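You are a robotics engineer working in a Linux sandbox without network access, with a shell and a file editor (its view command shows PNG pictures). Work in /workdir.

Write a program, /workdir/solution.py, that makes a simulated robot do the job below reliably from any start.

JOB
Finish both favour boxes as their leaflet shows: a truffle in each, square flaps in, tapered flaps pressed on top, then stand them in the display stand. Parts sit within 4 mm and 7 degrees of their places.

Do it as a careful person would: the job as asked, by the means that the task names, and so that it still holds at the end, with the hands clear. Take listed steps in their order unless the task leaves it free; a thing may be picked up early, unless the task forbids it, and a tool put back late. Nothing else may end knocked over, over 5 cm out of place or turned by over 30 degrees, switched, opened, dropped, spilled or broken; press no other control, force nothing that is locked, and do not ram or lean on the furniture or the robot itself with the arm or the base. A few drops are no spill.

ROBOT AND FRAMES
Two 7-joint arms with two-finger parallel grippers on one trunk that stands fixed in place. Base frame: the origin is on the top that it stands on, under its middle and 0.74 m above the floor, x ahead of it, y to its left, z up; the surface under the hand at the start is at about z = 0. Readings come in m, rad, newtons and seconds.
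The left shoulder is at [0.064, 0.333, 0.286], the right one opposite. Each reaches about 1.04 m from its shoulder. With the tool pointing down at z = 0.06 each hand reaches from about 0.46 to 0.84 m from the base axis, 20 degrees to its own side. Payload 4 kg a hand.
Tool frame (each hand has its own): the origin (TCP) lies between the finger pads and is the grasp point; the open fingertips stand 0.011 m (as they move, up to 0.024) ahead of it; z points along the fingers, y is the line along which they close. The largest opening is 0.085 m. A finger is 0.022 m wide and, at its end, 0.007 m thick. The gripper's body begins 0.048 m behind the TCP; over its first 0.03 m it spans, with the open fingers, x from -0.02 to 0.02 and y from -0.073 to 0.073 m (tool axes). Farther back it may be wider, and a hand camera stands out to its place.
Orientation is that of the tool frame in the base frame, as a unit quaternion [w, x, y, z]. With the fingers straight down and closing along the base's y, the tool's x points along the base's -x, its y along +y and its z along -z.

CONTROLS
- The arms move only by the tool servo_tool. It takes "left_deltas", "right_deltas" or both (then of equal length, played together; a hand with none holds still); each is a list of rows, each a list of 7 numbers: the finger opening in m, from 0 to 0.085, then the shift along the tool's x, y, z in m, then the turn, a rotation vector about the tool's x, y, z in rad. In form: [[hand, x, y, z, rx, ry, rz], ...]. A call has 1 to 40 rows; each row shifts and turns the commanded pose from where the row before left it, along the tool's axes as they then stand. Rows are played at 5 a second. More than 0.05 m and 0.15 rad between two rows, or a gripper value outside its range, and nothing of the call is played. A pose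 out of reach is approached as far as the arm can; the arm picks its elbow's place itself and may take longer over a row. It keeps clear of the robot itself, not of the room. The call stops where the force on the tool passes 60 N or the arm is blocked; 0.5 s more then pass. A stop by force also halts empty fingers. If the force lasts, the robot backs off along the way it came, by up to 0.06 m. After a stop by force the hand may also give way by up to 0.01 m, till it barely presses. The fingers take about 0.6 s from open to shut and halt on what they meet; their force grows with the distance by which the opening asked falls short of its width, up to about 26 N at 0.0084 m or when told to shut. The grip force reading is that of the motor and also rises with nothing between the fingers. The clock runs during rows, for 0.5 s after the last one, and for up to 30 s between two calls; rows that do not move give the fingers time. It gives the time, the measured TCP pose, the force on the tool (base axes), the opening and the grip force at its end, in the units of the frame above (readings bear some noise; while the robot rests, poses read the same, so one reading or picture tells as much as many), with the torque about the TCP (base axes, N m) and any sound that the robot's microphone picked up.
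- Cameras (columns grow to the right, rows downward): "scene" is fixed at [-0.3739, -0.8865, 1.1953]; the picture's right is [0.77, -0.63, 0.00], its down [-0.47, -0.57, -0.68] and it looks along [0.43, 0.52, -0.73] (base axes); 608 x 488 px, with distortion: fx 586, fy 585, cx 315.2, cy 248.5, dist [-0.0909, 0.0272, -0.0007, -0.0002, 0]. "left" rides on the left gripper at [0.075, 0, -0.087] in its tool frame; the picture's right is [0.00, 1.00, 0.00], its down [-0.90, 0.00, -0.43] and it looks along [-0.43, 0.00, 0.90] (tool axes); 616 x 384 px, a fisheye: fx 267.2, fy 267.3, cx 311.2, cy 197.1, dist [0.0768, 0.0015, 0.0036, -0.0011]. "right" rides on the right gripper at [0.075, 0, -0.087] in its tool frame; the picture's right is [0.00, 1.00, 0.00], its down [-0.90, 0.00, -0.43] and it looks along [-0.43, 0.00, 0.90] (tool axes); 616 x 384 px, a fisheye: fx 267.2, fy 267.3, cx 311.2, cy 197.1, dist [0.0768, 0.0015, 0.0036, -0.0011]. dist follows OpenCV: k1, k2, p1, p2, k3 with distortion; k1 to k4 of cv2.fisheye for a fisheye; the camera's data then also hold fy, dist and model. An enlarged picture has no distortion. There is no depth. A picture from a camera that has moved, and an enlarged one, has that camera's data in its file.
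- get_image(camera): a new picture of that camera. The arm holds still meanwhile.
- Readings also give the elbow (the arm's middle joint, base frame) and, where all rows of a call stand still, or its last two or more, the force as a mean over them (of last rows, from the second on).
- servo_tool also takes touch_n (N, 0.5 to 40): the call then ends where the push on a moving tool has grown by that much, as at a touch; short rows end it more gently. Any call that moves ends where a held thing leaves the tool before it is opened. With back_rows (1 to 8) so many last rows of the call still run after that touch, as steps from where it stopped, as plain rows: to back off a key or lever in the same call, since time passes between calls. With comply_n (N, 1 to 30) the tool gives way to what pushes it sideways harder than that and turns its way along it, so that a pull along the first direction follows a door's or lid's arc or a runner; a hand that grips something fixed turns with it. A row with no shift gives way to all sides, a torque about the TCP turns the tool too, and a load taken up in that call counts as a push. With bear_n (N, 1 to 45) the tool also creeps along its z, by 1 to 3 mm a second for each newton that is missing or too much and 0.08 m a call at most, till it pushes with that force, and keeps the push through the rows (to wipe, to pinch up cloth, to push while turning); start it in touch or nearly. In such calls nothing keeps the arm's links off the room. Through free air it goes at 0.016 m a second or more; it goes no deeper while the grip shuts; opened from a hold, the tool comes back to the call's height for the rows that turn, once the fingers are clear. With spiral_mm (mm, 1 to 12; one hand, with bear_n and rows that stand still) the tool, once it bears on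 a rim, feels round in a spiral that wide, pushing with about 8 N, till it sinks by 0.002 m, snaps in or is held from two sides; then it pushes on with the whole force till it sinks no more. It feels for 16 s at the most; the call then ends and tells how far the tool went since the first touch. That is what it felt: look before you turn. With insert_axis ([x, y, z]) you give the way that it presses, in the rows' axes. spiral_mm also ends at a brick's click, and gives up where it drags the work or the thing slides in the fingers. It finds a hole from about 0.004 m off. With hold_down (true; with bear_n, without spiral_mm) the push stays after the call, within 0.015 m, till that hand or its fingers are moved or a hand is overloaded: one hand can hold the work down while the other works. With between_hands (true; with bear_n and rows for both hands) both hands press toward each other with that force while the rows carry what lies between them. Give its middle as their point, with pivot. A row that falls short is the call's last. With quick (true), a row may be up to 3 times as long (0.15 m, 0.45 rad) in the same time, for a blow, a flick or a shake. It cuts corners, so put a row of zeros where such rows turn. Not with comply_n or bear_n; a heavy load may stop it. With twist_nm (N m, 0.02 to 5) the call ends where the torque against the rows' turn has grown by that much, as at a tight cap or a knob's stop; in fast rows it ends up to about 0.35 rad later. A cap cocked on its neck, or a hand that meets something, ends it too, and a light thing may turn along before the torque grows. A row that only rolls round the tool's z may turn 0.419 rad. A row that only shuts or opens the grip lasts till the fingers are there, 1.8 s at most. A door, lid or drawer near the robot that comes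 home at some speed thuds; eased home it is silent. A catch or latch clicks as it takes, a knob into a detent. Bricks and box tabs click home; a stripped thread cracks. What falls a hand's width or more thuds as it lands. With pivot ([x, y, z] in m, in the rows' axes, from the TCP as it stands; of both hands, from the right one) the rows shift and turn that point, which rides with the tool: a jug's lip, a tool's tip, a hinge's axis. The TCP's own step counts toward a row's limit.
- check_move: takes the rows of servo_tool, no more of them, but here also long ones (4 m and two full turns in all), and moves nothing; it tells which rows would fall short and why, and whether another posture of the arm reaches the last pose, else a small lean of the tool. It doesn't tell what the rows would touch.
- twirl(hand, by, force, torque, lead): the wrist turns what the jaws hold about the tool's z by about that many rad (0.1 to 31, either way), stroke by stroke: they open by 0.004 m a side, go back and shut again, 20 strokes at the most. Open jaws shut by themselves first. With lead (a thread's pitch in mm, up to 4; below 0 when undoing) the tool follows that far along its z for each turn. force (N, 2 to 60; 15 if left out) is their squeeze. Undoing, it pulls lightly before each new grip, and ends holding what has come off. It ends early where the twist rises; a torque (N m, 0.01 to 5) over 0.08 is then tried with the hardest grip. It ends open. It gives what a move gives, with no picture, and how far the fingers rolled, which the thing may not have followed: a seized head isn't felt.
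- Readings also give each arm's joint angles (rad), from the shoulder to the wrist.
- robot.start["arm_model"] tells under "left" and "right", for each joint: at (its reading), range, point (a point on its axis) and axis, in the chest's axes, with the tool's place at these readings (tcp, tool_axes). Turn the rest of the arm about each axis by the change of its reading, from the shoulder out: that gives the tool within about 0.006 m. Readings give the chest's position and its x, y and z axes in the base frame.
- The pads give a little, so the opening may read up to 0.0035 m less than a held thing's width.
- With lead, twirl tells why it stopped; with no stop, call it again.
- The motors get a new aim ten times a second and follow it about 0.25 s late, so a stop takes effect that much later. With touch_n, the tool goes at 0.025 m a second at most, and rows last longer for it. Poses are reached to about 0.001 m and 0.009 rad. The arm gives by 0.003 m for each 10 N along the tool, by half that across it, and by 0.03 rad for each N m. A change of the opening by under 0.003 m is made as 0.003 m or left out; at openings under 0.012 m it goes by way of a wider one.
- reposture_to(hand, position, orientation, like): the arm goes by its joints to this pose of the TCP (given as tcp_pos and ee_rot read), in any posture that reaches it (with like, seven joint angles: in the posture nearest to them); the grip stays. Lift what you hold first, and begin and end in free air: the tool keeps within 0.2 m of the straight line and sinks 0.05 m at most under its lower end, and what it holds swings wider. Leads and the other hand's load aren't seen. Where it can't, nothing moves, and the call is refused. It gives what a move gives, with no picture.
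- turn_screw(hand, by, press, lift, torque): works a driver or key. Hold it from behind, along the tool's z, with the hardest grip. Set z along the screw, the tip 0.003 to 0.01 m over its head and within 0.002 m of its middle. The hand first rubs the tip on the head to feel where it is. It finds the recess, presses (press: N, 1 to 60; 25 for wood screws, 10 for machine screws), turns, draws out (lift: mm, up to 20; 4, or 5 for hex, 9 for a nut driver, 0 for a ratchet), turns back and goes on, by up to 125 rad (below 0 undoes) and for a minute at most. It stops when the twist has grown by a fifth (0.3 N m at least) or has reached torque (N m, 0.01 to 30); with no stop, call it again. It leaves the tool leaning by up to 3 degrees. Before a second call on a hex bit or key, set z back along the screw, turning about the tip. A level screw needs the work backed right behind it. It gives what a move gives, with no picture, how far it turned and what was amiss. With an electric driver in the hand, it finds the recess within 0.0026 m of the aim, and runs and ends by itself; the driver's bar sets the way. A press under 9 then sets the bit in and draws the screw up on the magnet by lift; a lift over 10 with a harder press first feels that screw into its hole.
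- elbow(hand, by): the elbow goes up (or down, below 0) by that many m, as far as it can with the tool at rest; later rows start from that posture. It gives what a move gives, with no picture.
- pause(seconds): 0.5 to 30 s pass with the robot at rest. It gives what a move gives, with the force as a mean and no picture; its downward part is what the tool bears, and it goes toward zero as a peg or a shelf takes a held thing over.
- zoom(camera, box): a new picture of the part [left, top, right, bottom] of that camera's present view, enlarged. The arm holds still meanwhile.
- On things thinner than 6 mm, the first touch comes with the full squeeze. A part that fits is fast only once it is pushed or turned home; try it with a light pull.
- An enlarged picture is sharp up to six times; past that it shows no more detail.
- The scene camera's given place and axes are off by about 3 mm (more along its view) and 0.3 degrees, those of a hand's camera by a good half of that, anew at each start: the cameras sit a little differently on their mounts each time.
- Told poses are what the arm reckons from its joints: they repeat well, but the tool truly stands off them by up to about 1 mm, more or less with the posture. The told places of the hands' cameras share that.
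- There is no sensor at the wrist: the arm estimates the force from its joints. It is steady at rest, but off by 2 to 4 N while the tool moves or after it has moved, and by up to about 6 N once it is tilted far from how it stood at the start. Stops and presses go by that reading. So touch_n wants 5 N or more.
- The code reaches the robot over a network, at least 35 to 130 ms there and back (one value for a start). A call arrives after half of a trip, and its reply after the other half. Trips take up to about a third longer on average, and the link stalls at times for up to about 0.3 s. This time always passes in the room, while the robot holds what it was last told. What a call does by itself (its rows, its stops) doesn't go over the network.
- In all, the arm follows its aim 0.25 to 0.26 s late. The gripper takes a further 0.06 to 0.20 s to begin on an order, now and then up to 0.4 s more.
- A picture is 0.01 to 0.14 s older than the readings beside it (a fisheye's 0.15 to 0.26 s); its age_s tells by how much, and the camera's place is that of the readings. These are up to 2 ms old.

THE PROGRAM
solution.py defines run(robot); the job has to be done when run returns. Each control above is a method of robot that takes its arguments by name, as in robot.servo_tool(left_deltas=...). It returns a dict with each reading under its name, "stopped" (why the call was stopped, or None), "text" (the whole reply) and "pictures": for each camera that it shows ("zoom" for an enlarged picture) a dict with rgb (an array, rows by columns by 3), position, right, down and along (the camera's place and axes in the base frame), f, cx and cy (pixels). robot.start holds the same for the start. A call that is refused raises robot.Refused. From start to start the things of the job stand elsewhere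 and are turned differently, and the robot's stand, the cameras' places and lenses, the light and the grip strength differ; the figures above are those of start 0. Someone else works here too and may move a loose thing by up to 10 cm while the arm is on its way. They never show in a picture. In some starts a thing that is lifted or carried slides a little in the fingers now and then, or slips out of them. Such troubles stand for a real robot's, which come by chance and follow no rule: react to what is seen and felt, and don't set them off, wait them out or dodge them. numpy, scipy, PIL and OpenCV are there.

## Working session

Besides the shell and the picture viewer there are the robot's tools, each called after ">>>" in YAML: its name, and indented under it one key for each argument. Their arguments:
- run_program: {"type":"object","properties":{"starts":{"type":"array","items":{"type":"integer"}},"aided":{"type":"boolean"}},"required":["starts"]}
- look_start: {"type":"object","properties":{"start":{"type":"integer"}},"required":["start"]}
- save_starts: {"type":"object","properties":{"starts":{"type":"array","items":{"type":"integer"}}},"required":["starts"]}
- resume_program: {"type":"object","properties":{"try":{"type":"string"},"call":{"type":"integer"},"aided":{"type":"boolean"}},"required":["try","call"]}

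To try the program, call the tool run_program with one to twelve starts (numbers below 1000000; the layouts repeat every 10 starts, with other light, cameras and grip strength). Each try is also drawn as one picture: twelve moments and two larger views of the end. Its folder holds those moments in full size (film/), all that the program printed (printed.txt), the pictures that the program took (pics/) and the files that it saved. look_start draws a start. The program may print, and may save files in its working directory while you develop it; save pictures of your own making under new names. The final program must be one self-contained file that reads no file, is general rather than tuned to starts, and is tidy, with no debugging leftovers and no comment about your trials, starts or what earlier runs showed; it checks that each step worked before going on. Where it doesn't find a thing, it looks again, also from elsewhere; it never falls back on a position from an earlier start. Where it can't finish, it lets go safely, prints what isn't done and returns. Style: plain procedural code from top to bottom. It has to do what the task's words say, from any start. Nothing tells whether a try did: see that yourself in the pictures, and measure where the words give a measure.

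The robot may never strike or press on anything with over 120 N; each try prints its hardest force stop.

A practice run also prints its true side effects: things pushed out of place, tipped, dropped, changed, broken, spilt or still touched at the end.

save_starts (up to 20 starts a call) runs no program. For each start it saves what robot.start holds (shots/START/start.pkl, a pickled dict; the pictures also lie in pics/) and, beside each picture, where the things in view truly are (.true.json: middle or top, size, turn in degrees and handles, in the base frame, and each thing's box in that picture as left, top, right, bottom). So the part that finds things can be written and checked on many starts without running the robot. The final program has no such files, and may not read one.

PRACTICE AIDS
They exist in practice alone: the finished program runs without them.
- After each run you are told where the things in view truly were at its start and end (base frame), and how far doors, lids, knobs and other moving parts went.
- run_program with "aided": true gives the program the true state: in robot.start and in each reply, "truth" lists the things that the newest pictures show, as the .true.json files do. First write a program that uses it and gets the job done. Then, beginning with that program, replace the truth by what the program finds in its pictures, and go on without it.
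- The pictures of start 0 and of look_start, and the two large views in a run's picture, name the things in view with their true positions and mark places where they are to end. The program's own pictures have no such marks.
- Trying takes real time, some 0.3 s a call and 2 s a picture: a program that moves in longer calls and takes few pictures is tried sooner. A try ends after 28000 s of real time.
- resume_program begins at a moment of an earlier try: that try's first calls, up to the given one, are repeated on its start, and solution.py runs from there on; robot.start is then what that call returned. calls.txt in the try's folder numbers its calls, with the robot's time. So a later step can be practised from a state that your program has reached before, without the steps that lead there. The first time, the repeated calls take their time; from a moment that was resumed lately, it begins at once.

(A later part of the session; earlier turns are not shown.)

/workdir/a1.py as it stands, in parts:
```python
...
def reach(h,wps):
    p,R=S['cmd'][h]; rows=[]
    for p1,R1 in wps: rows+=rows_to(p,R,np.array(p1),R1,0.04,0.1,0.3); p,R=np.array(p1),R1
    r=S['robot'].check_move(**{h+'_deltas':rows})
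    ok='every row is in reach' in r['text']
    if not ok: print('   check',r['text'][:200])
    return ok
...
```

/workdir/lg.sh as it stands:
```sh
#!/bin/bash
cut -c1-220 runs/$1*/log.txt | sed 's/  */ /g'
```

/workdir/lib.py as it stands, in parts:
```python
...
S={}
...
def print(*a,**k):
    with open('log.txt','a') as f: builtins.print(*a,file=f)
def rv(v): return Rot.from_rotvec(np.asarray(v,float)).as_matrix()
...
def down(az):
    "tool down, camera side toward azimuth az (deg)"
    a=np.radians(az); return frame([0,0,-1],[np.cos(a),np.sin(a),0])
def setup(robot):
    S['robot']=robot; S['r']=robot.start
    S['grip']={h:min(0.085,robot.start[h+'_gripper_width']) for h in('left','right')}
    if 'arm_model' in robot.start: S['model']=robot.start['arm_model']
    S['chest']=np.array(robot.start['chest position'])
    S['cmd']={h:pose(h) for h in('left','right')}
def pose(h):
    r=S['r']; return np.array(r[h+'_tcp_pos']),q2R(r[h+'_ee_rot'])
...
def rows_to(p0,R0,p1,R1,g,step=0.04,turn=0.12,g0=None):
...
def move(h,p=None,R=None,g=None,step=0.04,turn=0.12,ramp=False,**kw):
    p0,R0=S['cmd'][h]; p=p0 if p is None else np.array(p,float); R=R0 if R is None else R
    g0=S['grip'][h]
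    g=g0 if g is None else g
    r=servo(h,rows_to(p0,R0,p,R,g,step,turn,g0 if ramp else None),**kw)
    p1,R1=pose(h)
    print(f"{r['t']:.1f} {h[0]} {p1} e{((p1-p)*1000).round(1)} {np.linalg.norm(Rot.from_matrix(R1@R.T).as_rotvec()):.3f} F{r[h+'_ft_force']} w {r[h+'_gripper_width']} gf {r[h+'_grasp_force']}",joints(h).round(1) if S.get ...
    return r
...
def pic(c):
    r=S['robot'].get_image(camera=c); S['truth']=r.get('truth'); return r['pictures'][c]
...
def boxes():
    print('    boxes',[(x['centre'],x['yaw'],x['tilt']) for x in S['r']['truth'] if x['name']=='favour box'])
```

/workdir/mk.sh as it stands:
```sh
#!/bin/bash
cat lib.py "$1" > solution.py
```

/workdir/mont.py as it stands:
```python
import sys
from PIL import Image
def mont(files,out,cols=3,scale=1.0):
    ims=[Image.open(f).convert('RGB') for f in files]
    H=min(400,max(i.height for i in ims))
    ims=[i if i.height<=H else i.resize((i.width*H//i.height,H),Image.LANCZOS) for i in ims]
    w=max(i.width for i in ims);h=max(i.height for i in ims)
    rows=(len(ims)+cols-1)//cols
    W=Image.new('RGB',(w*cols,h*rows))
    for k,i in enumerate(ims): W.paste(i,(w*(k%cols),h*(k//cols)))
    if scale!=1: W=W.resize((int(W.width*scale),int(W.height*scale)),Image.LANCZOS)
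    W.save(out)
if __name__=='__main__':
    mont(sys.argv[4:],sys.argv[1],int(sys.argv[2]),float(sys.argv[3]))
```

```bash
cd /workdir; cat runs/010_start0/log.txt | sed 's/  */ /g'| grep -vE "check|cand" | awk 'NR>5 && NR<32' | cut -c1-175; cat runs/010_start0/log.txt | grep -m1 -o "stops so.*"; echo; cat runs/010_start2/log.txt | sed 's/  */ /g'| grep -B9 -A3 -m1 MOVED | cut -c1-150; echo;  cat runs/010_start8/log.txt | sed 's/  */ /g'| grep -B3 -A9 -m1 MOVED | cut -c1-110; cat runs/010_start8/log.txt | sed 's/  */ /g'| grep -B7 -m1 LOST | cut -c1-110
```

```text
17.0 l [ 0.0499 -0.1608 0.0777] e[-0.3 0.2 1. ] 0.004 F[1.5, 0.0, -0.4] w 0.0364 gf 0.0 [ 1.8 0.8 -0.1 1.6 0.6 1. 0.9]
18.5 l [ 0.0669 -0.1608 0.0411] e[-0.2 0.2 0.6] 0.002 F[0.8, -0.8, 0.3] w 0.0364 gf 0.1 [ 1.8 0.8 -0.1 1.6 0.7 0.9 0.8]
19.5 l [ 0.0714 -0.1612 0.032 ] e[ 0.1 -0.2 0.6] 0.002 F[0.4, -1.2, -1.1] w 0.0364 gf 0.0 [ 1.7 0.9 -0.1 1.6 0.7 0.9 0.8]
21.1 left grip 0.02 w 0.0248 gf 17.6 F [0.4, -1.2, -1.0]
22.6 l [ 0.045 -0.1609 0.0866] e[-1. 0.1 0.8] 0.003 F[-0.7, 0.3, -1.3] w 0.0248 gf 18.0 [ 1.8 0.8 -0.1 1.6 0.6 1. 0.9]
26.0 l [ 0.1307 -0.0998 0.211 ] e[0.7 0.2 1. ] 0.006 F[-0.6, 0.8, -1.9] w 0.0248 gf 18.3 [ 1.4 0.4 0. 1.7 -0. 1.1 0.2]
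28.2 l [0.121 0.1613 0.2105] e[-0.2 0.8 0.5] 0.005 F[0.6, 2.3, -1.5] w 0.0248 gf 18.1 [ 1.4 -0.2 0.1 2.4 0. 1. -0.5]
29.4 l [0.1117 0.1779 0.1975] e[-0.4 0.2 0.8] 0.004 F[2.0, 0.4, -0.9] w 0.0248 gf 18.0 [ 1.4 -0.1 0.1 2.3 0. 1. -0.5]
30.9 l [0.1122 0.1775 0.1673] e[ 0.1 -0.2 0.6] 0.004 F[-0.8, 1.3, 0.9] w 0.0248 gf 17.9 [ 1.4 0. 0.1 2.4 0. 0.9 -0.5]
32.3 left grip 0.031 w 0.0312 gf 0.1 F [-0.7, 1.3, 1.0]
 flaps [5.0, 6.0, -18.3, -19.4] [0.106 0.1805 0.131 ]
33.3 l [0.1127 0.1784 0.2079] e[0.6 0.7 1.2] 0.004 F[0.1, 1.4, 0.2] w 0.0312 gf 0.1 [ 1.4 -0.1 0.1 2.3 0. 1.1 -0.5]
[[0.106, 0.179, 0.072], [0.041, -0.249, 0.015]]
34.3 l [0.1115 0.1804 0.2105] e[ 0.3 -0.1 0.5] 0.004 F[0.2, -0.9, 0.6] w 0.0312 gf 0.1 [ 1.4 -0.3 0.1 2.4 0. 1. -0.5]
36.6 l [0.1403 0.0497 0.2201] e[ 0.3 -0.3 0.1] 0.006 F[1.0, 1.4, -1.7] w 0.0312 gf 0.1 [ 1.4 0.1 0.2 2.1 -0. 1. 0.3]
38.3 l [ 0.0607 -0.1299 0.1902] e[-0.3 0.1 0.2] 0.004 F[0.6, 1.3, -0.2] w 0.0364 gf 0.0 [ 1.6 0.5 0.1 1.6 -0.1 1. 0.1]
41.3 l [ 0.0541 -0.1732 0.1532] e[13.1 75.8 66.1] 0.507 F[-0.5, 1.2, 1.6] w 0.0364 gf 0.1 [ 1.7 0.6 0.2 1.5 -0.1 1. -0.2] left hand out of reach, approached as far as the arm 
42.7 l [ 0.0538 -0.1719 0.1136] e[12.8 77.1 66.5] 0.509 F[0.0, 0.0, 1.1] w 0.0364 gf 0.1 [ 1.7 0.7 0.2 1.6 -0.1 0.9 -0.2]
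44.0 l [ 0.0543 -0.1722 0.1037] e[13.3 76.8 66.6] 0.509 F[-0.4, 1.8, 1.1] w 0.0364 gf 0.0 [ 1.7 0.7 0.2 1.6 -0.1 0.9 -0.2]
45.2 left grip 0.02 w 0.0204 gf 0.2 F [-0.3, 1.7, 1.0]
48.0 l [ 0.0537 -0.1724 0.1644] e[12.7 76.6 67.3] 0.509 F[-1.4, 0.5, -0.4] w 0.0204 gf 0.0 [ 1.2 0.7 -0.6 1.5 0.4 1.1 -0.6]
50.0 l [ 0.2035 -0.0851 0.2768] e[73.5 14.9 66.8] 0.503 F[0.1, 1.6, -0.4] w 0.0204 gf 0.1 [ 0.6 0.5 -0.9 1.5 0.4 1.3 0.5]
52.1 l [0.2646 0.0314 0.2772] e[137.6 0.4 67.2] 0.508 F[-2.0, -0.1, -0.7] w 0.0204 gf 0.0 [ 0.3 0.2 -0.8 1.8 0.2 1.2 0.1]
LOST truffle
54.4 l [ 0.3159 -0.0674 0.4258] e[ 95.9 -37.4 65.8] 0.506 F[-0.1, 0.9, 0.0] w 0.0204 gf 0.2 [ 0.7 0.5 -0.6 1. 0.2 1.8 -0.7]
58.0 l [ 0.1289 -0.078 0.2571] e[67.9 52. 67.1] 0.510 F[-0.6, 0.9, -1.0] w 0.0364 gf 0.0 [ 0.7 0.5 -1. 1.6 0.4 1.3 0.3]
stops so far: 1 stopped in row 4 (left hand): the arm was blocked; the commanded pose is now the measured one

66.5 r [ 0.2119 -0.0426 0.2967] e[11.9 7.4 -3.3] 0.017 F[0.9, -0.7, -0.4] w 0.0853 gf 0.2 [-1. -0.7 -1.3 1.8 -0.6 1.6 -1. ]
68.8 r [0.1281 0.0699 0.1926] e[14.4 8.9 -3.4] 0.022 F[-0.9, -0.4, 0.8] w 0.0853 gf 0.0 [-1. -0.7 -1.8 1.8 -0.7 1.3 -1.5]
72.4 r [0.1278 0.0691 0.1924] e[14.1 8.1 -3.6] 0.016 F[0.0, 0.8, -0.2] w 0.0853 gf 0.1 [-1.1 -0.5 -2.2 1.8 -0.5 1.1 -0.2]
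73.8 r [0.1284 0.0695 0.1845] e[14.6 8.5 -3.5] 0.018 F[0.2, 0.5, 0.9] w 0.064 gf 0.1 [-1.1 -0.5 -2.2 1.8 -0.5 1.1 -0.2]
74.7 r [0.1284 0.0695 0.1555] e[14.6 8.5 -3.5] 0.016 F[0.5, -0.4, 0.4] w 0.064 gf 0.1 [-1.2 -0.6 -2.2 1.9 -0.5 1. -0.1]
75.8 r [0.1283 0.0696 0.1497] e[14.6 8.6 -3.8] 0.018 F[0.0, -0.7, 0.5] w 0.064 gf 0.0 [-1.2 -0.6 -2.2 1.9 -0.6 1. -0.1]
77.0 r [0.1279 0.0692 0.1555] e[14.2 8.2 -3.1] 0.018 F[-0.7, 0.4, -1.7] w 0.0484 gf 24.5 [-1.2 -0.6 -2.2 1.9 -0.6 1. -0.1]
78.3 r [0.1287 0.0706 0.1511] e[15. 9.6 -1. ] 0.016 F[-0.9, 1.4, 4.7] w 0.0484 gf 24.7 [-1.2 -0.6 -2.2 1.9 -0.6 1. -0.1]
 flaps [34.5, 41.8, -16.0, -16.0] [0.116 0.0605 0.1308]
 MOVED favour box [0.113, 0.061, 0.069] -94.0 -> [0.114, 0.059, 0.078] -94.0 178
79.1 r [0.1277 0.0683 0.1607] e[14. 7.3 -3.4] 0.019 F[-0.9, -0.3, 0.2] w 0.0484 gf 24.7 [-1.2 -0.6 -2.2 1.8 -0.5 1. -0.1]
 MOVED favour box [0.114, 0.059, 0.078] -94.0 -> [0.114, 0.062, 0.07] -94.0 178
80.0 r [0.128 0.0695 0.193 ] e[14.3 8.5 -3. ] 0.016 F[-0.2, -0.4, -1.2] w 0.0853 gf 0.1 [-1.1 -0.5 -2.1 1.8 -0.5 1.1 -0.2]

13.2 l [ 0.118 -0.1299 0.1904] e[-0. 0.1 0.4] 0.008 F[-0.3, 0.5, 0.1] w 0.0364 gf 0.1 [ 1.4 0.5 -0.1 1.6 0.1 1
 cand 2.0 -90 0 0.002 0.029
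14.6 l [ 0.0977 -0.1574 0.0881] e[-0.3 -0.4 1. ] 0.002 F[-0.5, 0.8, 1.3] w 0.0364 gf 0.0 [ 1.4 0.7 -0.1 1.7 0.
 MOVED wrapped truffle [0.098, -0.157, 0.015] 17.0 -> [0.093, -0.187, 0.015] 16.0 0
15.7 l [ 0.0976 -0.157 0.0479] e[-0.4 0. 0.8] 0.003 F[-1.0, -0.2, 1.7] w 0.0364 gf 0.1 [ 1.4 0.7 -0.1 1.7 0.1 
16.9 l [ 0.098 -0.157 0.0378] e[0. 0. 0.7] 0.003 F[-1.3, -0.2, 1.6] w 0.0364 gf 0.0 [ 1.4 0.8 -0.1 1.7 0.1 0.7
18.0 left grip 0.02 w 0.0204 gf 0.1 F [-1.3, -0.3, 1.6]
19.2 l [ 0.0985 -0.1567 0.0985] e[0.5 0.3 1.4] 0.003 F[-0.7, 0.3, 0.3] w 0.0204 gf 0.1 [ 1.4 0.7 -0.1 1.7 0.1 
20.7 l [ 0.1299 -0.0996 0.2106] e[-0.1 0.4 0.6] 0.002 F[-1.4, 1.7, 1.5] w 0.0204 gf 0.1 [ 1.3 0.4 -0.1 1.7 0.1
22.8 l [0.1207 0.1562 0.2105] e[-0.8 -0.1 0.5] 0.008 F[-1.0, 0.6, 0.3] w 0.0204 gf 0.0 [ 1.3 -0.2 0. 2.4 0. 1.
LOST truffle
24.9 l [ 0.2198 -0.0304 0.36 ] e[-0.2 -0.4 0. ] 0.003 F[-0.9, 1.0, 0.0] w 0.0204 gf 0.1 [ 1.2 0.2 0. 1.5 -0. 1
28.3 l [ 0.1127 -0.1309 0.1912] e[-0.3 -0.9 1.2] 0.004 F[-1.0, 1.1, 0.6] w 0.0364 gf 0.1 [ 1.3 0.5 -0.3 1.6 0.
 MOVED wrapped truffle [0.098, -0.157, 0.015] 17.0 -> [0.093, -0.187, 0.015] 16.0 0
15.7 l [ 0.0976 -0.157 0.0479] e[-0.4 0. 0.8] 0.003 F[-1.0, -0.2, 1.7] w 0.0364 gf 0.1 [ 1.4 0.7 -0.1 1.7 0.1 
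16.9 l [ 0.098 -0.157 0.0378] e[0. 0. 0.7] 0.003 F[-1.3, -0.2, 1.6] w 0.0364 gf 0.0 [ 1.4 0.8 -0.1 1.7 0.1 0.7
18.0 left grip 0.02 w 0.0204 gf 0.1 F [-1.3, -0.3, 1.6]
19.2 l [ 0.0985 -0.1567 0.0985] e[0.5 0.3 1.4] 0.003 F[-0.7, 0.3, 0.3] w 0.0204 gf 0.1 [ 1.4 0.7 -0.1 1.7 0.1 
20.7 l [ 0.1299 -0.0996 0.2106] e[-0.1 0.4 0.6] 0.002 F[-1.4, 1.7, 1.5] w 0.0204 gf 0.1 [ 1.3 0.4 -0.1 1.7 0.1
22.8 l [0.1207 0.1562 0.2105] e[-0.8 -0.1 0.5] 0.008 F[-1.0, 0.6, 0.3] w 0.0204 gf 0.0 [ 1.3 -0.2 0. 2.4 0. 1.
LOST truffle
```

```bash
cd /workdir; cat runs/010_start2/log.txt | sed 's/  */ /g'| grep -E "^[0-9.]+ r " | head -4 | cut -c1-330; grep -m2 check runs/010_start0/log.txt
cat > e6.py <<'EOF'
def chk(h,wps):
    p,R=S['cmd'][h]; rows=[]
    for p1,R1 in wps: rows+=rows_to(p,R,np.array(p1),R1,0.036,1,3); p,R=np.array(p1),R1
    t=S['robot'].check_move(**{h+'_deltas':rows})['text']
    if 'every row' in t: return 'ok'
    import re
    m=re.search(r'row (\d+): (.*?); short by ([\d.]+) m',t)
    if not m: print(t); return '??'
    return m[1]+('A' if 'other arm' in m[2] else 'B' if 'body' in m[2] else 'S' if 'itself' in m[2] else 'r')+str(int(float(m[3])*1000))
def run(robot):
    setup(robot); S['q']=1
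    move('right',[0.30,-0.62,0.36],down(-135))
    move('left',pose('left')[0]*[1,1,0]+[-0.03,0,0.36],down(180))
    move('left',[0.2,-0.1,0.3],down(-90),g=0.036)
    for t in ([0.041,-0.249,0.015],[0.078,-0.251,0.015]):
      t=np.array(t); print(t)
      for az in range(-180,76,15):
        o=[]
        for tilt in(-50,-35,-20,0,20,35,50):
            R=down(az)@rv([0,np.radians(tilt),0]); p=t-R[:,2]*0.019
            if R[1,2]>0.2: o.append('-'); continue
            o.append(chk('left',[([0.2,-0.1,0.3],down(az)),(p-R[:,2]*0.1,R),(p,R)]))
        print(az,*o)
EOF
./mk.sh e6.py
```

```text
2.3 r [ 0.3016 -0.6141 0.3591] e[ 1.6 5.9 -0.9] 0.020 F[-0.1, 0.0, -0.4] w 0.0853 gf 0.0 [-3.1 -0.5 -1.5 1.5 -0.5 1.7 -0.9] right hand out of reach, approached as far as the arm can: row 7 (row 7: joint 1 at its end (1 is at the shoulder); short by 0.006 m and 0.017 rad)
63.5 r [ 0.3071 -0.2941 0.3582] e[ 7.1 5.9 -1.8] 0.016 F[-1.0, -0.5, 0.2] w 0.0853 gf 0.0 [-1.8 -0.7 -0.9 1.8 -0.5 1.8 -0.7]
66.5 r [ 0.2119 -0.0426 0.2967] e[11.9 7.4 -3.3] 0.017 F[0.9, -0.7, -0.4] w 0.0853 gf 0.2 [-1. -0.7 -1.3 1.8 -0.6 1.6 -1. ]
68.8 r [0.1281 0.0699 0.1926] e[14.4 8.9 -3.4] 0.022 F[-0.9, -0.4, 0.8] w 0.0853 gf 0.0 [-1. -0.7 -1.8 1.8 -0.7 1.3 -1.5]
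   check left hand would fall short: row 2, 3, 4 (row 2: the arm would meet the other arm; short by 0.033 m and 0.175 rad; no clear posture reaches the last pose from here; it does with the tool turned by [-0.
   check left hand would fall short: row 2, 3, 4, 5 (row 2: the arm would meet the other arm; short by 0.005 m and 0.035 rad; no clear posture reaches the last pose from here)
```

>>> run_program:
  starts: [0]
  aided: true

```text
start 0: the program ran to its end; ended at 28 s after 183 calls; force stops 0; side effects: none; picture: runs/011_start0/film.png
truly, at the start (base frame, m): display stand middle [0.209, -0.188, 0.011], turned -84.0 degrees; favour box middle [0.11, 0.181, 0.07], turned -87.0 degrees; wrapped truffle middle [0.079, -0.161, 0.015], turned -96.0 degrees; favour box middle [0.116, 0.051, 0.07], turned -87.0 degrees; wrapped truffle middle [0.041, -0.249, 0.015], turned 18.0 degrees; folded cream t-shirt middle [0.312, -0.655, 0.031], turned -89.0 degrees; folded cream t-shirt middle [0.315, -0.651, 0.01], turned -91.0 degrees; favour box leaflet middle [0.412, 0.061, 0.133], turned -89.0 degrees; second favour box back square flap middle [0.135, 0.035, 0.143], turned to 6.0 degrees (shut 90.0, open 6.0); second favour box back tapered flap middle [0.136, 0.072, 0.143], turned to -15.0 degrees (shut 90.0, open -15.0); second favour box front tapered flap middle [0.098, 0.03, 0.144], turned to -16.0 degrees (shut 90.0, open -16.0); second favour box front square flap middle [0.1, 0.067, 0.144], turned to 5.0 degrees (shut 90.0, open 5.0); first favour box back square flap middle [0.129, 0.165, 0.143], turned to 6.0 degrees (shut 90.0, open 6.0); first favour box front tapered flap middle [0.093, 0.16, 0.144], turned to -16.0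 degrees (shut 90.0, open -16.0); first favour box back tapered flap middle [0.131, 0.202, 0.143], turned to -15.0 degrees (shut 90.0, open -15.0); first favour box front square flap middle [0.094, 0.197, 0.144], turned to 5.0 degrees (shut 90.0, open 5.0)
truly, at the end (base frame, m): display stand middle [0.209, -0.188, 0.011], turned -84.0 degrees; favour box middle [0.11, 0.181, 0.07], turned -87.0 degrees; wrapped truffle middle [0.079, -0.161, 0.015], turned -96.0 degrees; favour box middle [0.116, 0.051, 0.07], turned -87.0 degrees; wrapped truffle middle [0.041, -0.249, 0.015], turned 18.0 degrees; second favour box back square flap middle [0.135, 0.035, 0.143], turned to 6.0 degrees (shut 90.0, open 6.0); second favour box front tapered flap middle [0.098, 0.03, 0.144], turned to -16.0 degrees (shut 90.0, open -16.0); second favour box back tapered flap middle [0.136, 0.072, 0.143], turned to -15.0 degrees (shut 90.0, open -15.0); second favour box front square flap middle [0.1, 0.067, 0.144], turned to 5.0 degrees (shut 90.0, open 5.0); first favour box back square flap middle [0.129, 0.165, 0.143], turned to 6.0 degrees (shut 90.0, open 6.0); first favour box front tapered flap middle [0.093, 0.16, 0.144], turned to -16.0 degrees (shut 90.0, open -16.0); folded cream t-shirt middle [0.312, -0.655, 0.031], turned -89.0 degrees; favour box leaflet middle [0.412, 0.061, 0.133], turned -89.0 degrees; truffle tray middle [0.059, -0.193, 0.006], turned -84.0 degrees; first favour box back tapered flap middle [0.131, 0.202, 0.143], turned to -15.0 degrees (shut 90.0, open -15.0); first favour box front square flap middle [0.094, 0.197, 0.144], turned to 5.0 degrees (shut 90.0, open 5.0)
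truly, parts that move: second favour box back square flap turns from 90 (shut) to 6 (open) degrees: 6 at the start, 6 to 6 on the way, 6 at the end; second favour box back tapered flap turns from 90 (shut) to -15 (open) degrees: -15 at the start, -15 to -15 on the way, -15 at the end; second favour box front tapered flap turns from 90 (shut) to -16 (open) degrees: -16 at the start, -16 to -16 on the way, -16 at the end; second favour box front square flap turns from 90 (shut) to 5 (open) degrees: 5 at the start, 5 to 5 on the way, 5 at the end; first favour box back square flap turns from 90 (shut) to 6 (open) degrees: 6 at the start, 6 to 6 on the way, 6 at the end; first favour box front tapered flap turns from 90 (shut) to -16 (open) degrees: -16 at the start, -16 to -16 on the way, -16 at the end; first favour box back tapered flap turns from 90 (shut) to -15 (open) degrees: -15 at the start, -15 to -15 on the way, -15 at the end; first favour box front square flap turns from 90 (shut) to 5 (open) degrees: 5 at the start, 5 to 5 on the way, 5 at the end
```

```bash
cd /workdir; ./lg.sh 011
```

```text
2.0 r [ 0.2999 -0.6195 0.3603] e[-0.1 0.5 0.3] 0.006 F[-0.5, -0.4, -0.1] w 0.0852 gf 0.0 [-0.7 0.1 0.2 1.5 -0. 1.5 -1.4]
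2.8 l [ 0.3383 -0.0758 0.3601] e[-0. -0.3 0.1] 0.007 F[-1.9, 1.3, 0.8] w 0.0852 gf 0.1 [ 1. 0.4 0. 1.1 -0. 1.6 2.2]
6.2 l [ 0.2006 -0.1 0.2993] e[ 0.6 0. -0.7] 0.005 F[0.3, 1.3, -0.9] w 0.0364 gf 0.0 [ 1.4 0.4 0.2 1.5 -0.1 1.3 0.4]
[ 0.041 -0.249 0.015]
-180 2B11 3B9 2A88 2A83 2A44 3B85 3B50
-165 2B46 2A137 2A120 2A74 2A33 3B41 3B18
-150 - - 2A121 2A83 2A13 3B6 ok
-135 - - - 2A93 3A59 ok ok
-120 - - - 2A128 3A60 ok ok
-105 - - - 2A128 3A74 ok ok
-90 - - - 2A124 3A71 ok ok
-75 - - - 2A103 3A64 2B10 2B47
-60 - - - 2A90 3A70 2B58 2B97
-45 - - - 2A78 3A74 2B37 2B137
-30 - - 2A89 2A80 3A59 ok 2B68
-15 3B100 2B27 2A67 2A81 3A48 ok 2B13
0 3B50 3B85 2B32 2A83 2B106 3B9 2B22
15 3B18 3B41 3B101 2A74 2B120 2A144 2B57
30 ok 3B7 3B45 2A57 2B130 - -
45 ok ok ok 2B37 - - -
60 ok ok ok 2A68 - - -
75 ok ok ok 2A68 - - -
[ 0.078 -0.251 0.015]
-180 3B46 3B76 2A88 2A63 2A23 3B24 3B5
-165 2A156 2A135 2A104 2A68 3A93 ok ok
-150 - - 2A130 2A80 3A89 ok ok
-135 - - - 2A104 3A95 ok ok
-120 - - - 2A113 3A90 ok ok
-105 - - - 2A113 3A79 ok ok
-90 - - - 2A100 3A84 ok ok
-75 - - - 2A80 3A92 ok 2B11
-60 - - - 2A72 3A95 2B31 2B84
-45 - - - 2A61 3A55 2B11 2B114
-30 - - 2A61 2A68 3A96 3B5 2B88
-15 2r13 3B60 2B17 2A66 2B63 3B36 3B14
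0 3B5 3B24 3B73 2A63 2B88 3B76 3B45
15 ok ok 3B25 2A45 2B106 2A135 2A160
30 ok ok ok 2A40 2B106 - -
45 ok ok ok 2A56 - - -
60 ok ok ok 2A57 - - -
75 ok ok ok 2A55 - - -
```

```bash
cd /workdir
cat > t3.py <<'EOF'
import pickle,glob,numpy as np
np.set_printoptions(precision=1,suppress=True,linewidth=200)
for f in sorted(glob.glob('runs/0[01][09]_start*/data.pkl')):
    D=pickle.load(open(f,'rb')); o=[]
    for d in D:
        if d['tag'] in('held','held2','given','stand','well2'):
            h='right' if 'held' in d['tag'] else 'left'
            p,R=d['pose'][h]; b=min(d['K']['favour box'],key=lambda b:np.linalg.norm(b['centre']-p))
            o.append(str((R.T@(b['centre']-p)*1000).round().astype(int)))
    print(f[5:15],*o)
D=pickle.load(open('runs/010_start4/data.pkl','rb'))
from PIL import Image
import mont
fs=[]
for t,z in(('over',0),('tray',1),('truffle',1),('carry',0),('carry',1),('inside',1),('open',1),('square',1),('shut',1),('offered',1),('given',1),('well',1)):
    d=[d for d in D if d['tag']==t][0]; Image.fromarray(d['zoom' if z else 'cam']['rgb']).save(f'pics/x{len(fs)}.png'); fs.append(f'pics/x{len(fs)}.png')
ims=[Image.open(f) for f in fs]
ims=[i.crop((116,0,500,384)) if i.width>i.height*1.3 else i for i in ims]
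W=Image.new('RGB',(384*4,384*3))
for k,i in enumerate(ims): W.paste(i.resize((384,384)),(384*(k%4),384*(k//4)))
W.save('pics/m.png')
EOF
python3 t3.py
```

```text
009_start3 [-1  1 57] [-1  0 64] [ 0  1 70] [ 0  1 69] [ 1  0 69] [-1  0 58] [-2  0 58] [ 1  0 70] [ 0  0 69] [ 0  0 70]
010_start0 [-1  0 56] [-1  1 56] [14  0 76] [15  0 77] [10  0 67]
010_start1 [ 1  0 59] [ 0  0 59] [-1  1 69] [-2  1 69] [-2  0 70] [ 2 -1 60] [ 2 -1 61] [-2  0 70] [-2  0 70] [-3  0 71]
010_start2 [ -2  15 207] [135 382  82]
010_start4 [ 2 -2 59] [ 2 -2 59] [-1  0 70] [-1  1 70] [-1  0 70] [-2  0 58] [-2 -1 64] [-1  0 69] [-2  1 70] [-1  1 70]
010_start5 [ 1 -2 58] [ 2  0 58] [-1  0 69] [-1  0 68] [-1  1 69] [-3  0 58] [-2  1 57] [ 0  1 70] [ 0  0 69] [ 0  0 69]
010_start6 [ 0 -1 59] [ 2 -1 58] [-1  0 70] [-1  1 70] [-1  1 69] [-4  2 58] [-2  1 58] [-1  0 71] [ 0  1 71] [-1  1 71]
010_start7 [ 2 -1 58] [ 2  0 58] [-1 -1 71] [ 0  0 71] [ 0  0 70] [-2  1 57] [-2  1 58] [ 0  0 71] [ 1  0 70] [ 1  1 70]
010_start8 [ 2 -2 59] [ 2 -1 59] [-1 -1 70] [-1  0 70] [-1  0 70] [-2  1 59] [-2  1 59] [ 0  0 70] [ 0  0 70] [ 0  0 71]
010_start9 [-1  0 58] [ 0 -1 58] [ 0  0 69] [ 0  0 69] [-1  0 69] [ 1 -2 58] [ 1 -2 59] [-1  0 70] [-1  0 70] [-1  0 70]
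```

View /workdir/pics/m.png

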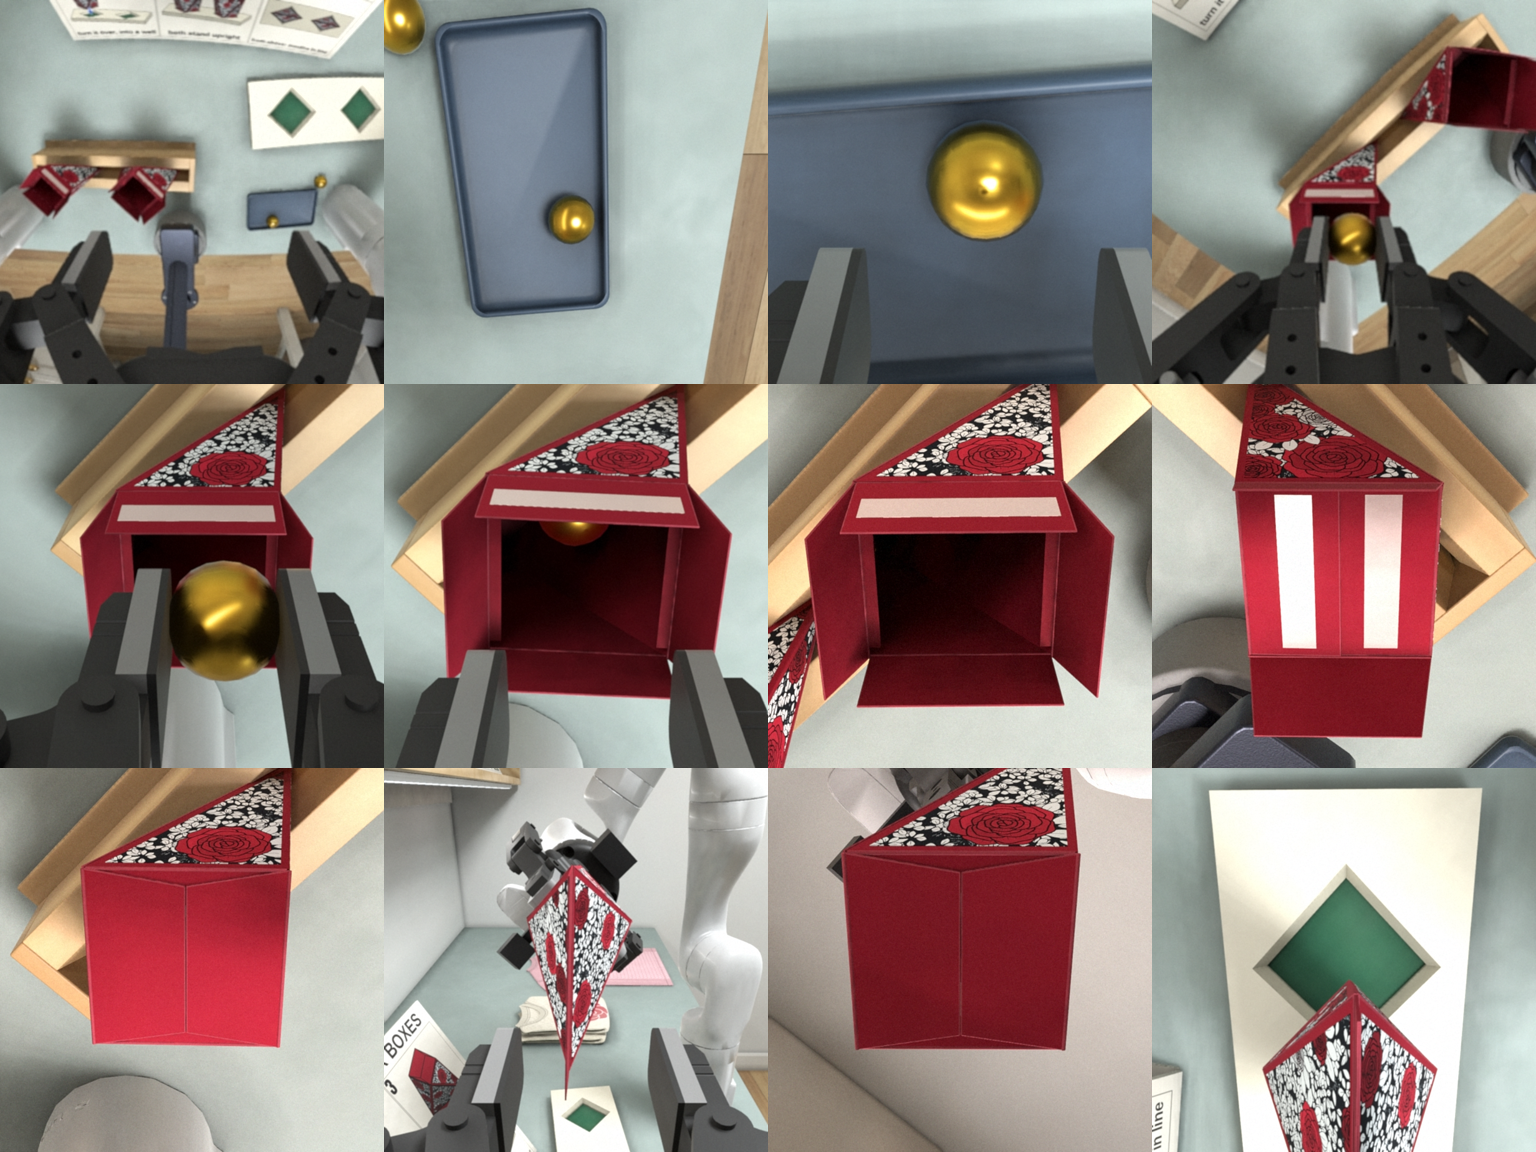

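```bash
cd /workdir
cat > p1.py <<'EOF'
"""Fill, close and display two favour boxes.

The left hand drops a truffle into each box. The right hand folds the flaps by
closing its fingers over them, lifts each box by its base and passes it to the
left hand, which takes it by the mouth and stands it in a well of the stand.
"""
import cv2
import numpy as np
from scipy import ndimage
from scipy.spatial.transform import Rotation

# Sizes of the things, in metres. A box's frame has its origin in the middle of
# the square base, x along the mouth and z from the base to the mouth.
SIDE, BODY, HEIGHT, MOUTH, BORDER = 0.050, 0.105, 0.123, 0.100, 0.003
FLAP, TAPER, GLUE_FROM, GLUE_TO, GLUE_LENGTH = 0.0248, 0.004, 0.010, 0.019, 0.044
CRADLE_TOP, BASE_IN_CRADLE = 0.058, 0.131
WELL, WELL_FLOOR, WELL_SPACING, STAND_TOP = 0.058, 0.011, 0.130, 0.021
TRAY_HALF, TRAY_FLOOR, TRAY_RIM = np.array([0.070, 0.040]), 0.004, 0.012
TRUFFLE_WIDTH, TRUFFLE_HEIGHT = 0.024, 0.022

# Flap angles (square, square, tapered, tapered) at each stage; 0 is upright.
FLAPS_OPEN = np.radians([5.5, 5.5, -15.5, -15.5])
SQUARES_IN = np.radians([90, 90, -15.5, -15.5])

UP = np.array([0.0, 0.0, 1.0])


# ---------------------------------------------------------------- geometry

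def unit(vector):
    return np.asarray(vector, float) / np.linalg.norm(vector)


def rotation(vector):
    return Rotation.from_rotvec(vector).as_matrix()


def turn_between(first, second):
    """The rotation vector from one orientation to another, in the first one's axes."""
    return Rotation.from_matrix(first.T @ second).as_rotvec()


def frame(z, x):
    """Axes with this z, and with x as near as possible to the given one."""
    z = unit(z)
    x = unit(x - z * np.dot(x, z))
    return np.column_stack([x, np.cross(z, x), z])


def level(degrees):
    return np.array([np.cos(np.radians(degrees)), np.sin(np.radians(degrees)), 0.0])


def heading(vector):
    return np.degrees(np.arctan2(vector[1], vector[0]))


def down(degrees):
    """Axes with z down and x (a hand's camera side) toward this heading."""
    return frame(-UP, level(degrees))


def nearest_turn(degrees, wanted, period):
    """The heading that equals `degrees` but for whole periods and lies nearest to `wanted`."""
    return wanted + (degrees - wanted + period / 2) % period - period / 2


def at_height(point, z):
    return np.array([point[0], point[1], z])


def tip_length(opening):
    """How far the fingertips stand ahead of the TCP: they swing on links as they close."""
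    return np.sqrt(0.0575 ** 2 - (opening / 2 - 0.0055) ** 2) - 0.033


# ---------------------------------------------------------------- pictures

def project(picture, points):
    points = np.asarray(points, float) - picture["position"]
    x, y, z = (points @ picture[axis] for axis in ("right", "down", "along"))
    if picture.get("model") == "fisheye":
        radius = np.hypot(x, y) + 1e-9
        angle = np.arctan2(radius, z)
        scale = angle * np.polyval([*picture["dist"][::-1], 1], angle ** 2) / radius
    else:
        scale = 1 / np.maximum(z, 1e-3)
    return np.stack([picture["cx"] + picture["f"] * x * scale,
                     picture["cy"] + picture.get("fy", picture["f"]) * y * scale], -1)


def on_plane(picture, pixels, z):
    """Where the rays through these pixels meet the level plane at height z."""
    focal = [picture["f"], picture.get("fy", picture["f"])]
    flat = (np.reshape(pixels, (-1, 2)) - [picture["cx"], picture["cy"]]) / focal
    if picture.get("model") == "fisheye":
        flat = cv2.fisheye.undistortPoints(flat[:, None], np.eye(3), np.array(picture["dist"], float))[:, 0]
    rays = flat[:, :1] * picture["right"] + flat[:, 1:] * picture["down"] + picture["along"]
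    return picture["position"] + rays * (z - picture["position"][2]) / np.minimum(rays[:, 2:], -1e-3)


def colour(picture, name):
    """How strongly each pixel has the named colour, whatever its brightness: 0 to about 1."""
    if name not in picture:
        r, g, b = cv2.split(cv2.GaussianBlur(picture["rgb"].astype(np.float32), (0, 0), 0.8))
        excess = {"red": (r - 2 * g + np.minimum(b, r)) / 0.45,
                  "green": np.minimum(g - r, 2.5 * (g - b)) / 0.22,
                  "gold": (np.minimum(g, r) - b) / 0.36,
                  "blue": (b - g) / 0.10}[name]
        picture[name] = np.clip(excess / (r + g + b + 20), 0, 1)
    return picture[name]


def read(image, pixels):
    """The image's values at these pixels; 0 outside of it."""
    return ndimage.map_coordinates(image, [pixels[..., 1], pixels[..., 0]], order=1, output=np.float32)


# ---------------------------------------------------------------- shapes
# A shape is a list of layers, painted in order; a layer is a list of polygons
# (corners, 1 if it has the thing's colour else 0), seen only from the side on
# which their corners run anticlockwise.

def facing(corners, outward):
    corners = np.array(corners, float)
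    normal = np.cross(corners[1] - corners[0], corners[2] - corners[0])
    return corners if normal @ outward > 0 else corners[::-1]


def inset(triangle, margin):
    lengths = np.linalg.norm(np.roll(triangle, 1, 0) - np.roll(triangle, 2, 0), axis=1)
    centre = lengths @ triangle / lengths.sum()
    radius = np.linalg.norm(np.cross(triangle[1] - triangle[0], triangle[2] - triangle[0])) / lengths.sum()
    return centre + (triangle - centre) * (1 - margin / radius)


def both_sides(corners):
    return [(np.array(corners), 1), (np.array(corners)[::-1], 1)]


def flap_axes(index):
    """Outward from the base's middle to this flap's hinge, and along the hinge."""
    outward = level((-45, 135, 45, -135)[index])
    return outward, np.cross(UP, outward)


def flap_polygon(index, angle, spans):
    """A polygon on a flap, from two spans: (distance from the hinge, length)."""
    outward, hinge = flap_axes(index)
    along = -np.sin(angle) * outward - np.cos(angle) * UP
    (near, near_length), (far, far_length) = spans
    corners = [outward * SIDE / 2 + along * distance + hinge * length / 2 for distance, length in
               ((near, near_length), (near, -near_length), (far, -far_length), (far, far_length))]
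    return facing(corners, np.cos(angle) * outward - np.sin(angle) * UP)


def glue_strip(index, angle):
    return flap_polygon(index, angle, [(GLUE_FROM, GLUE_LENGTH), (GLUE_TO, GLUE_LENGTH)])


def box_shape(flaps=()):
    """Red card with patterned panels; without flap angles, a closed box."""
    corner, end = SIDE / np.sqrt(2), MOUTH / 2
    body = both_sides([[end, 0, BODY], [-end, 0, BODY], [-end, 0, HEIGHT], [end, 0, HEIGHT]])
    body.append((facing([level(angle) * corner for angle in (0, 90, 180, 270)], -UP), 1))
    for y in (-1, 1):
        panels = [[[x * corner, 0, 0], [0, y * corner, 0], [x * end, 0, BODY]] for x in (-1, 1)]
        for panel in panels + [[[0, y * corner, 0], [end, 0, BODY], [-end, 0, BODY]]]:
            panel = facing(panel, [0, y, 0])
            body += [(panel, 1), (inset(panel, BORDER), 0)]
    layers = [body]
    for index, angle in enumerate(flaps):
        square = index < 2
        card = flap_polygon(index, angle, [(0, SIDE), (FLAP, SIDE if square else SIDE - 2 * TAPER)])
        layers.append(both_sides(card) + ([(glue_strip(index, angle), 0)] if square else []))
    return layers


def stand_shape(_=()):
    """The two green well floors, and the stand's top in four pieces round each."""
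    floors, top = [], []
    for x in (-WELL_SPACING / 2, WELL_SPACING / 2):
        spokes = np.array([level(angle) for angle in (0, 90, 180, 270)]) * WELL / np.sqrt(2)
        floors.append((spokes + [x, 0, WELL_FLOOR], 1))
        for one, other in zip(spokes, np.roll(spokes, 1, 0)):
            top.append((facing([one, other, 1.5 * other, 1.5 * one], UP) + [x, 0, STAND_TOP], 0))
    return [floors + top]


def outline(corners):
    """Points about 2 mm apart round a polygon, and the way the edge runs at each."""
    points, ways = [], []
    for start, end in zip(corners, np.roll(corners, -1, 0)):
        count = int(np.linalg.norm(end - start) / 0.00203) + 1
        points.append(np.linspace(start, end, count, endpoint=False))
        ways.append(np.tile(unit(end - start), (count, 1)))
    return np.vstack(points), np.vstack(ways)


def finger_hulls(picture):
    """The pixels that the fingers of the camera's own hand cover, as convex hulls."""
    position, axes, opening = picture["hand"]
    tip = tip_length(opening)
    for side in (-1, 1):
        for sections in ([(0.012, 0.009, tip + 0.001), (0.015, 0.022, tip - 0.04)],
                         [(0.021, 0.035, tip - 0.04), (0.021, 0.05, -0.05)]):
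            corners = [[x * half, side * (opening / 2 + y), z] for half, thick, z in sections
                       for x in (-1, 1) for y in (-0.001, thick)]
            pixels = project(picture, position + np.array(corners) @ axes.T)
            yield cv2.convexHull(np.clip(pixels, -5000, 5000).astype(np.int32))


def expected_edges(picture, layers, pose, lowest):
    """Which outline points lie on a colour edge in this picture, and the way into the colour there."""
    position, axes = pose
    eye = (picture["position"] - position) @ axes
    label = np.zeros(picture["rgb"].shape[:2], np.uint8)
    order = layers[:1] + sorted(layers[1:], key=lambda layer: -np.linalg.norm(layer[0][0].mean(0) - eye))
    for corners, value in (polygon for layer in order for polygon in layer):
        if np.cross(corners[1] - corners[0], corners[2] - corners[0]) @ (eye - corners[0]) > 0:
            pixels = project(picture, position + outline(corners)[0] @ axes.T)
            cv2.fillPoly(label, [np.round(np.clip(pixels, -5000, 5000) * 8).astype(np.int32)], value, shift=3)
    label = label.astype(np.float32) + 1
    for hull in finger_hulls(picture):
        cv2.fillConvexPoly(label, hull, 0)
    points, ways = (np.vstack(part) for part in zip(*(outline(c) for layer in layers for c, _ in layer)))
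    points = position + points @ axes.T
    pixels = project(picture, points)
    tangent = project(picture, points + 0.001 * ways @ axes.T) - pixels
    tangent /= np.linalg.norm(tangent, axis=1, keepdims=True) + 1e-9
    normal = tangent[:, ::-1] * [1, -1]
    sides = np.array([[read(label, pixels + across * normal + along * tangent) for along in (-3, 3)]
                      for across in (-1.6, 1.6)])
    step = (sides[1] - sides[0]).mean(0)
    chosen = np.flatnonzero((np.abs(step) > 0.75) & (sides.min((0, 1)) > 0.99) & (points[:, 2] > lowest))
    return chosen, points[chosen], normal[chosen] * np.sign(step[chosen])[:, None]


def pixel_size(picture, points):
    return np.linalg.norm(points - picture["position"], axis=-1) / picture["f"]


def find_edges(picture, name, points, inward, reach):
    """How many pixels inward of each point the colour sets in; nan where it doesn't within reach."""
    size = pixel_size(picture, points)[:, None]
    span = max(3, int(1.5 * reach / size.mean()))
    steps = np.arange(-span - 2, span + 3)
    profile = read(colour(picture, name), project(picture, points)[:, None] + steps[:, None] * inward[:, None])
    width = max(1.0, 0.0003 / size.mean())
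    slope = ndimage.gaussian_filter1d(profile, width, axis=1, order=1, mode="nearest") * width * 2.5
    peaks = (slope >= np.roll(slope, 1, 1)) & (slope >= np.roll(slope, -1, 1)) & (slope > 0.2)
    rating = (peaks * slope * np.exp(-0.5 * (steps / span * 1.5) ** 2))[:, 2:-2]
    best, rows = rating.argmax(1) + 2, np.arange(len(points))
    before, top, after = (slope[rows, best + k] for k in (-1, 0, 1))
    return np.where(rating.max(1) > 0, steps[best] + (after - before) / (4 * top - 2 * before - 2 * after + 1e-6), np.nan)


def best_shift(picture, name, layers, pose, shifts, lowest=-1):
    """Of these shifts of the pose, the one that puts the shape's edges best onto the colour's."""
    _, points, inward = expected_edges(picture, layers, pose, lowest)
    if len(points) < 10:
        return shifts[0], 0.0
    gap = max(1.0, 0.0015 / pixel_size(picture, points).mean())
    image = cv2.GaussianBlur(colour(picture, name), (0, 0), 0.7 * gap)
    pixels = project(picture, points[None, ::2] + shifts[:, None])
    scores = (read(image, pixels + gap * inward[::2]) - read(image, pixels - gap * inward[::2])).mean(1)
    return shifts[scores.argmax()], scores.max()


def grid(reach, step):
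    line = np.arange(-reach, reach + step / 2, step)
    return np.array([[x, y, 0] for x in line for y in line])


def fit(pictures, name, shape, pose, spread, flaps=(), camera_spread=0.0, lowest=-1, reach=0.004):
    """Fit a shape to the colour edges in the pictures.

    `spread` tells how far the pose may be off, along and about its own axes. The
    flap angles are fitted too, and with `camera_spread` the camera's place on its
    hand. Gives the pose, the share of edges that match, the angles and that offset.
    """
    spread = np.r_[spread, [camera_spread] * 3, [0.1] * len(flaps)]
    free = np.flatnonzero(spread)
    change = np.zeros(len(spread))

    def posed(change):
        return pose[0] + pose[1] @ change[:3], pose[1] @ rotation(change[3:6])

    def all_points(change):
        layers = shape(flaps + change[9:] if len(flaps) else ())
        return np.vstack([outline(corners)[0] for layer in layers for corners, _ in layer])

    match = 0.0
    for now in reach * np.array([1, 0.7, 0.5, 0.35, 0.25, 0.25]):
        local = all_points(change)
        trials = [change] + [change + 1e-4 * np.eye(len(change))[k] for k in free]
        locals_ = [local if np.array_equal(trial[9:], change[9:]) else all_points(trial) for trial in trials]
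        slopes, misses = [], []
        for picture in pictures:
            mount = picture["hand"][1]
            position, axes = posed(change)
            layers = shape(flaps + change[9:] if len(flaps) else ())
            chosen, points, inward = expected_edges(picture, layers, (position - mount @ change[6:9], axes), lowest)
            if len(chosen) < 10:
                continue
            size = pixel_size(picture, points)
            places = np.array([(project(picture, posed(trial)[0] - mount @ trial[6:9]
                                        + points_[chosen] @ posed(trial)[1].T) * inward).sum(1) * size
                               for trial, points_ in zip(trials, locals_)])
            slopes.append((places[1:] - places[0]).T / 1e-4)
            misses.append(find_edges(picture, name, points, inward, max(now, 0.001)) * size)
        if not misses:
            return posed(change), 0.0, flaps, change[6:9]
        slopes, misses = np.vstack(slopes), np.concatenate(misses)
        found = np.isfinite(misses)
        slopes, misses, step = slopes[found], misses[found], np.zeros(len(free))
        for _ in range(4):
            weights = 1 / (1 + ((misses - slopes @ step) / (0.4 * now)) ** 2) ** 2 / (0.0006 + 0.3 * now) ** 2
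            step = np.linalg.solve((slopes.T * weights) @ slopes + np.diag(spread[free] ** -2),
                                   (slopes.T * weights) @ misses - change[free] / spread[free] ** 2)
        change[free] += step
        match = (np.abs(misses - slopes @ step) < 0.0007).sum() / len(found)
    return posed(change), match, flaps + change[9:] if len(flaps) else (), change[6:9]
EOF
cat > vt.py <<'EOF'
import pickle,glob,time,numpy as np,cv2
import p1
from p1 import *
np.set_printoptions(precision=1,suppress=True,linewidth=200)
def P(d,z=True):
    p=dict(d['zoom' if z else 'cam']); h=d['hand']; p['hand']=(*d['pose'][h],d['w'][h]); return p
def draw(pic,layers,pose,lowest=-1,size=500):
    im=np.ascontiguousarray(pic['rgb'][:,:,::-1]).copy()
    _,pts,inw=expected_edges(pic,layers,pose,lowest)
    for u,v in project(pic,pts): cv2.circle(im,(int(u*8),int(v*8)),10,(0,255,0),-1,shift=3)
    for h in finger_hulls(pic): cv2.polylines(im,[h],True,(255,200,0))
    return cv2.resize(im,(size*im.shape[1]//im.shape[0],size),interpolation=cv2.INTER_AREA)
def sheet(ims,cols,f='pics/m.png'):
    h=max(i.shape[0] for i in ims); w=max(i.shape[1] for i in ims); W=np.zeros((h*((len(ims)+cols-1)//cols),w*cols,3),np.uint8)
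    for k,i in enumerate(ims): W[h*(k//cols):h*(k//cols)+i.shape[0],w*(k%cols):w*(k%cols)+i.shape[1]]=i
    cv2.imwrite(f,W)
def truetop(d):
    out=[]
    for which in('first','second'):
        K=d['K']; Q=np.array([v[0]['pivot'] for k,v in K.items() if k.startswith(which) and 'flap' in k]); a=K[which+' favour box front square flap'][0]['axis']
        out.append((Q.mean(0),heading(a)-135))
    p=d['pose'][d['hand']][0]
    return min(out,key=lambda o:np.linalg.norm(o[0]-p))
FILES=[f for f in sorted(glob.glob('runs/0[01][09]_start*/data.pkl')) if f[14] not in '02']
def load(f): return pickle.load(open(f,'rb'))
EOF
cat > t4.py <<'EOF'
from vt import *
D=load(FILES[2]); ims=[]
for tag,fl,k in(('open',FLAPS_OPEN,0),('open',FLAPS_OPEN,1),('square',SQUARES_IN,0),('shut',(),0)):
    d=[d for d in D if d['tag']==tag][k]; c,y=truetop(d); t=time.time()
    pose,m,f,_=fit([P(d)],'red',box_shape,(c,down(y)),[.01,.01,.003,.03,.003,.1],fl,lowest=0.07)
    print(tag,(pose[0]-c)*1000,heading(pose[1][:,0])-y,m,np.degrees(f),time.time()-t)
    ims.append(draw(P(d),box_shape(f),pose,0.07))
d=[d for d in D if d['tag']=='offered'][0]; p,R=d['pose']['right']
pose,m,f,_=fit([P(d)],'red',box_shape,(p-R[:,2]*0.003,R@rotation([0,0,np.pi/4])),[.005]*3+[.05]*3); print(m,(pose[0]-p)@R*1000); ims.append(draw(P(d),box_shape(),pose))
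d=[d for d in D if d['tag']=='well'][0]; st=d['K']['display stand'][0]; c=at_height(st['centre'],0)
pose,m,f,_=fit([P(d)],'green',stand_shape,(c,frame(UP,level(st['yaw']))),[.01,.01,0,0,0,.1]); print(m,(pose[0]-c)*1000); ims.append(draw(P(d),stand_shape(),pose))
sheet(ims,3)
EOF
python3 t4.py
```

```text
open [ 1.4 -0.7  1.4] 0.20786236529723112 0.9230769230769231 [  5.6   6.3 -17.3 -16. ] 0.18367385864257812
open [0.6 1.  0.1] -0.1321051967582889 0.86652977412731 [  6.6   5.3 -21.  -15.5] 0.17050957679748535
square [1.  1.2 1. ] -0.1504159204943818 0.9075235109717869 [ 87.7  86.2 -18.7 -14.2] 0.17415189743041992
shut [ 1.1 -1.1  1.8] 0.31953497698364686 0.8422391857506362 [] 0.058442115783691406
0.6045142296368989 [ 1.3  0.4 -7.2]
0.5668789808917197 [-1.1  3.7  0. ]
```

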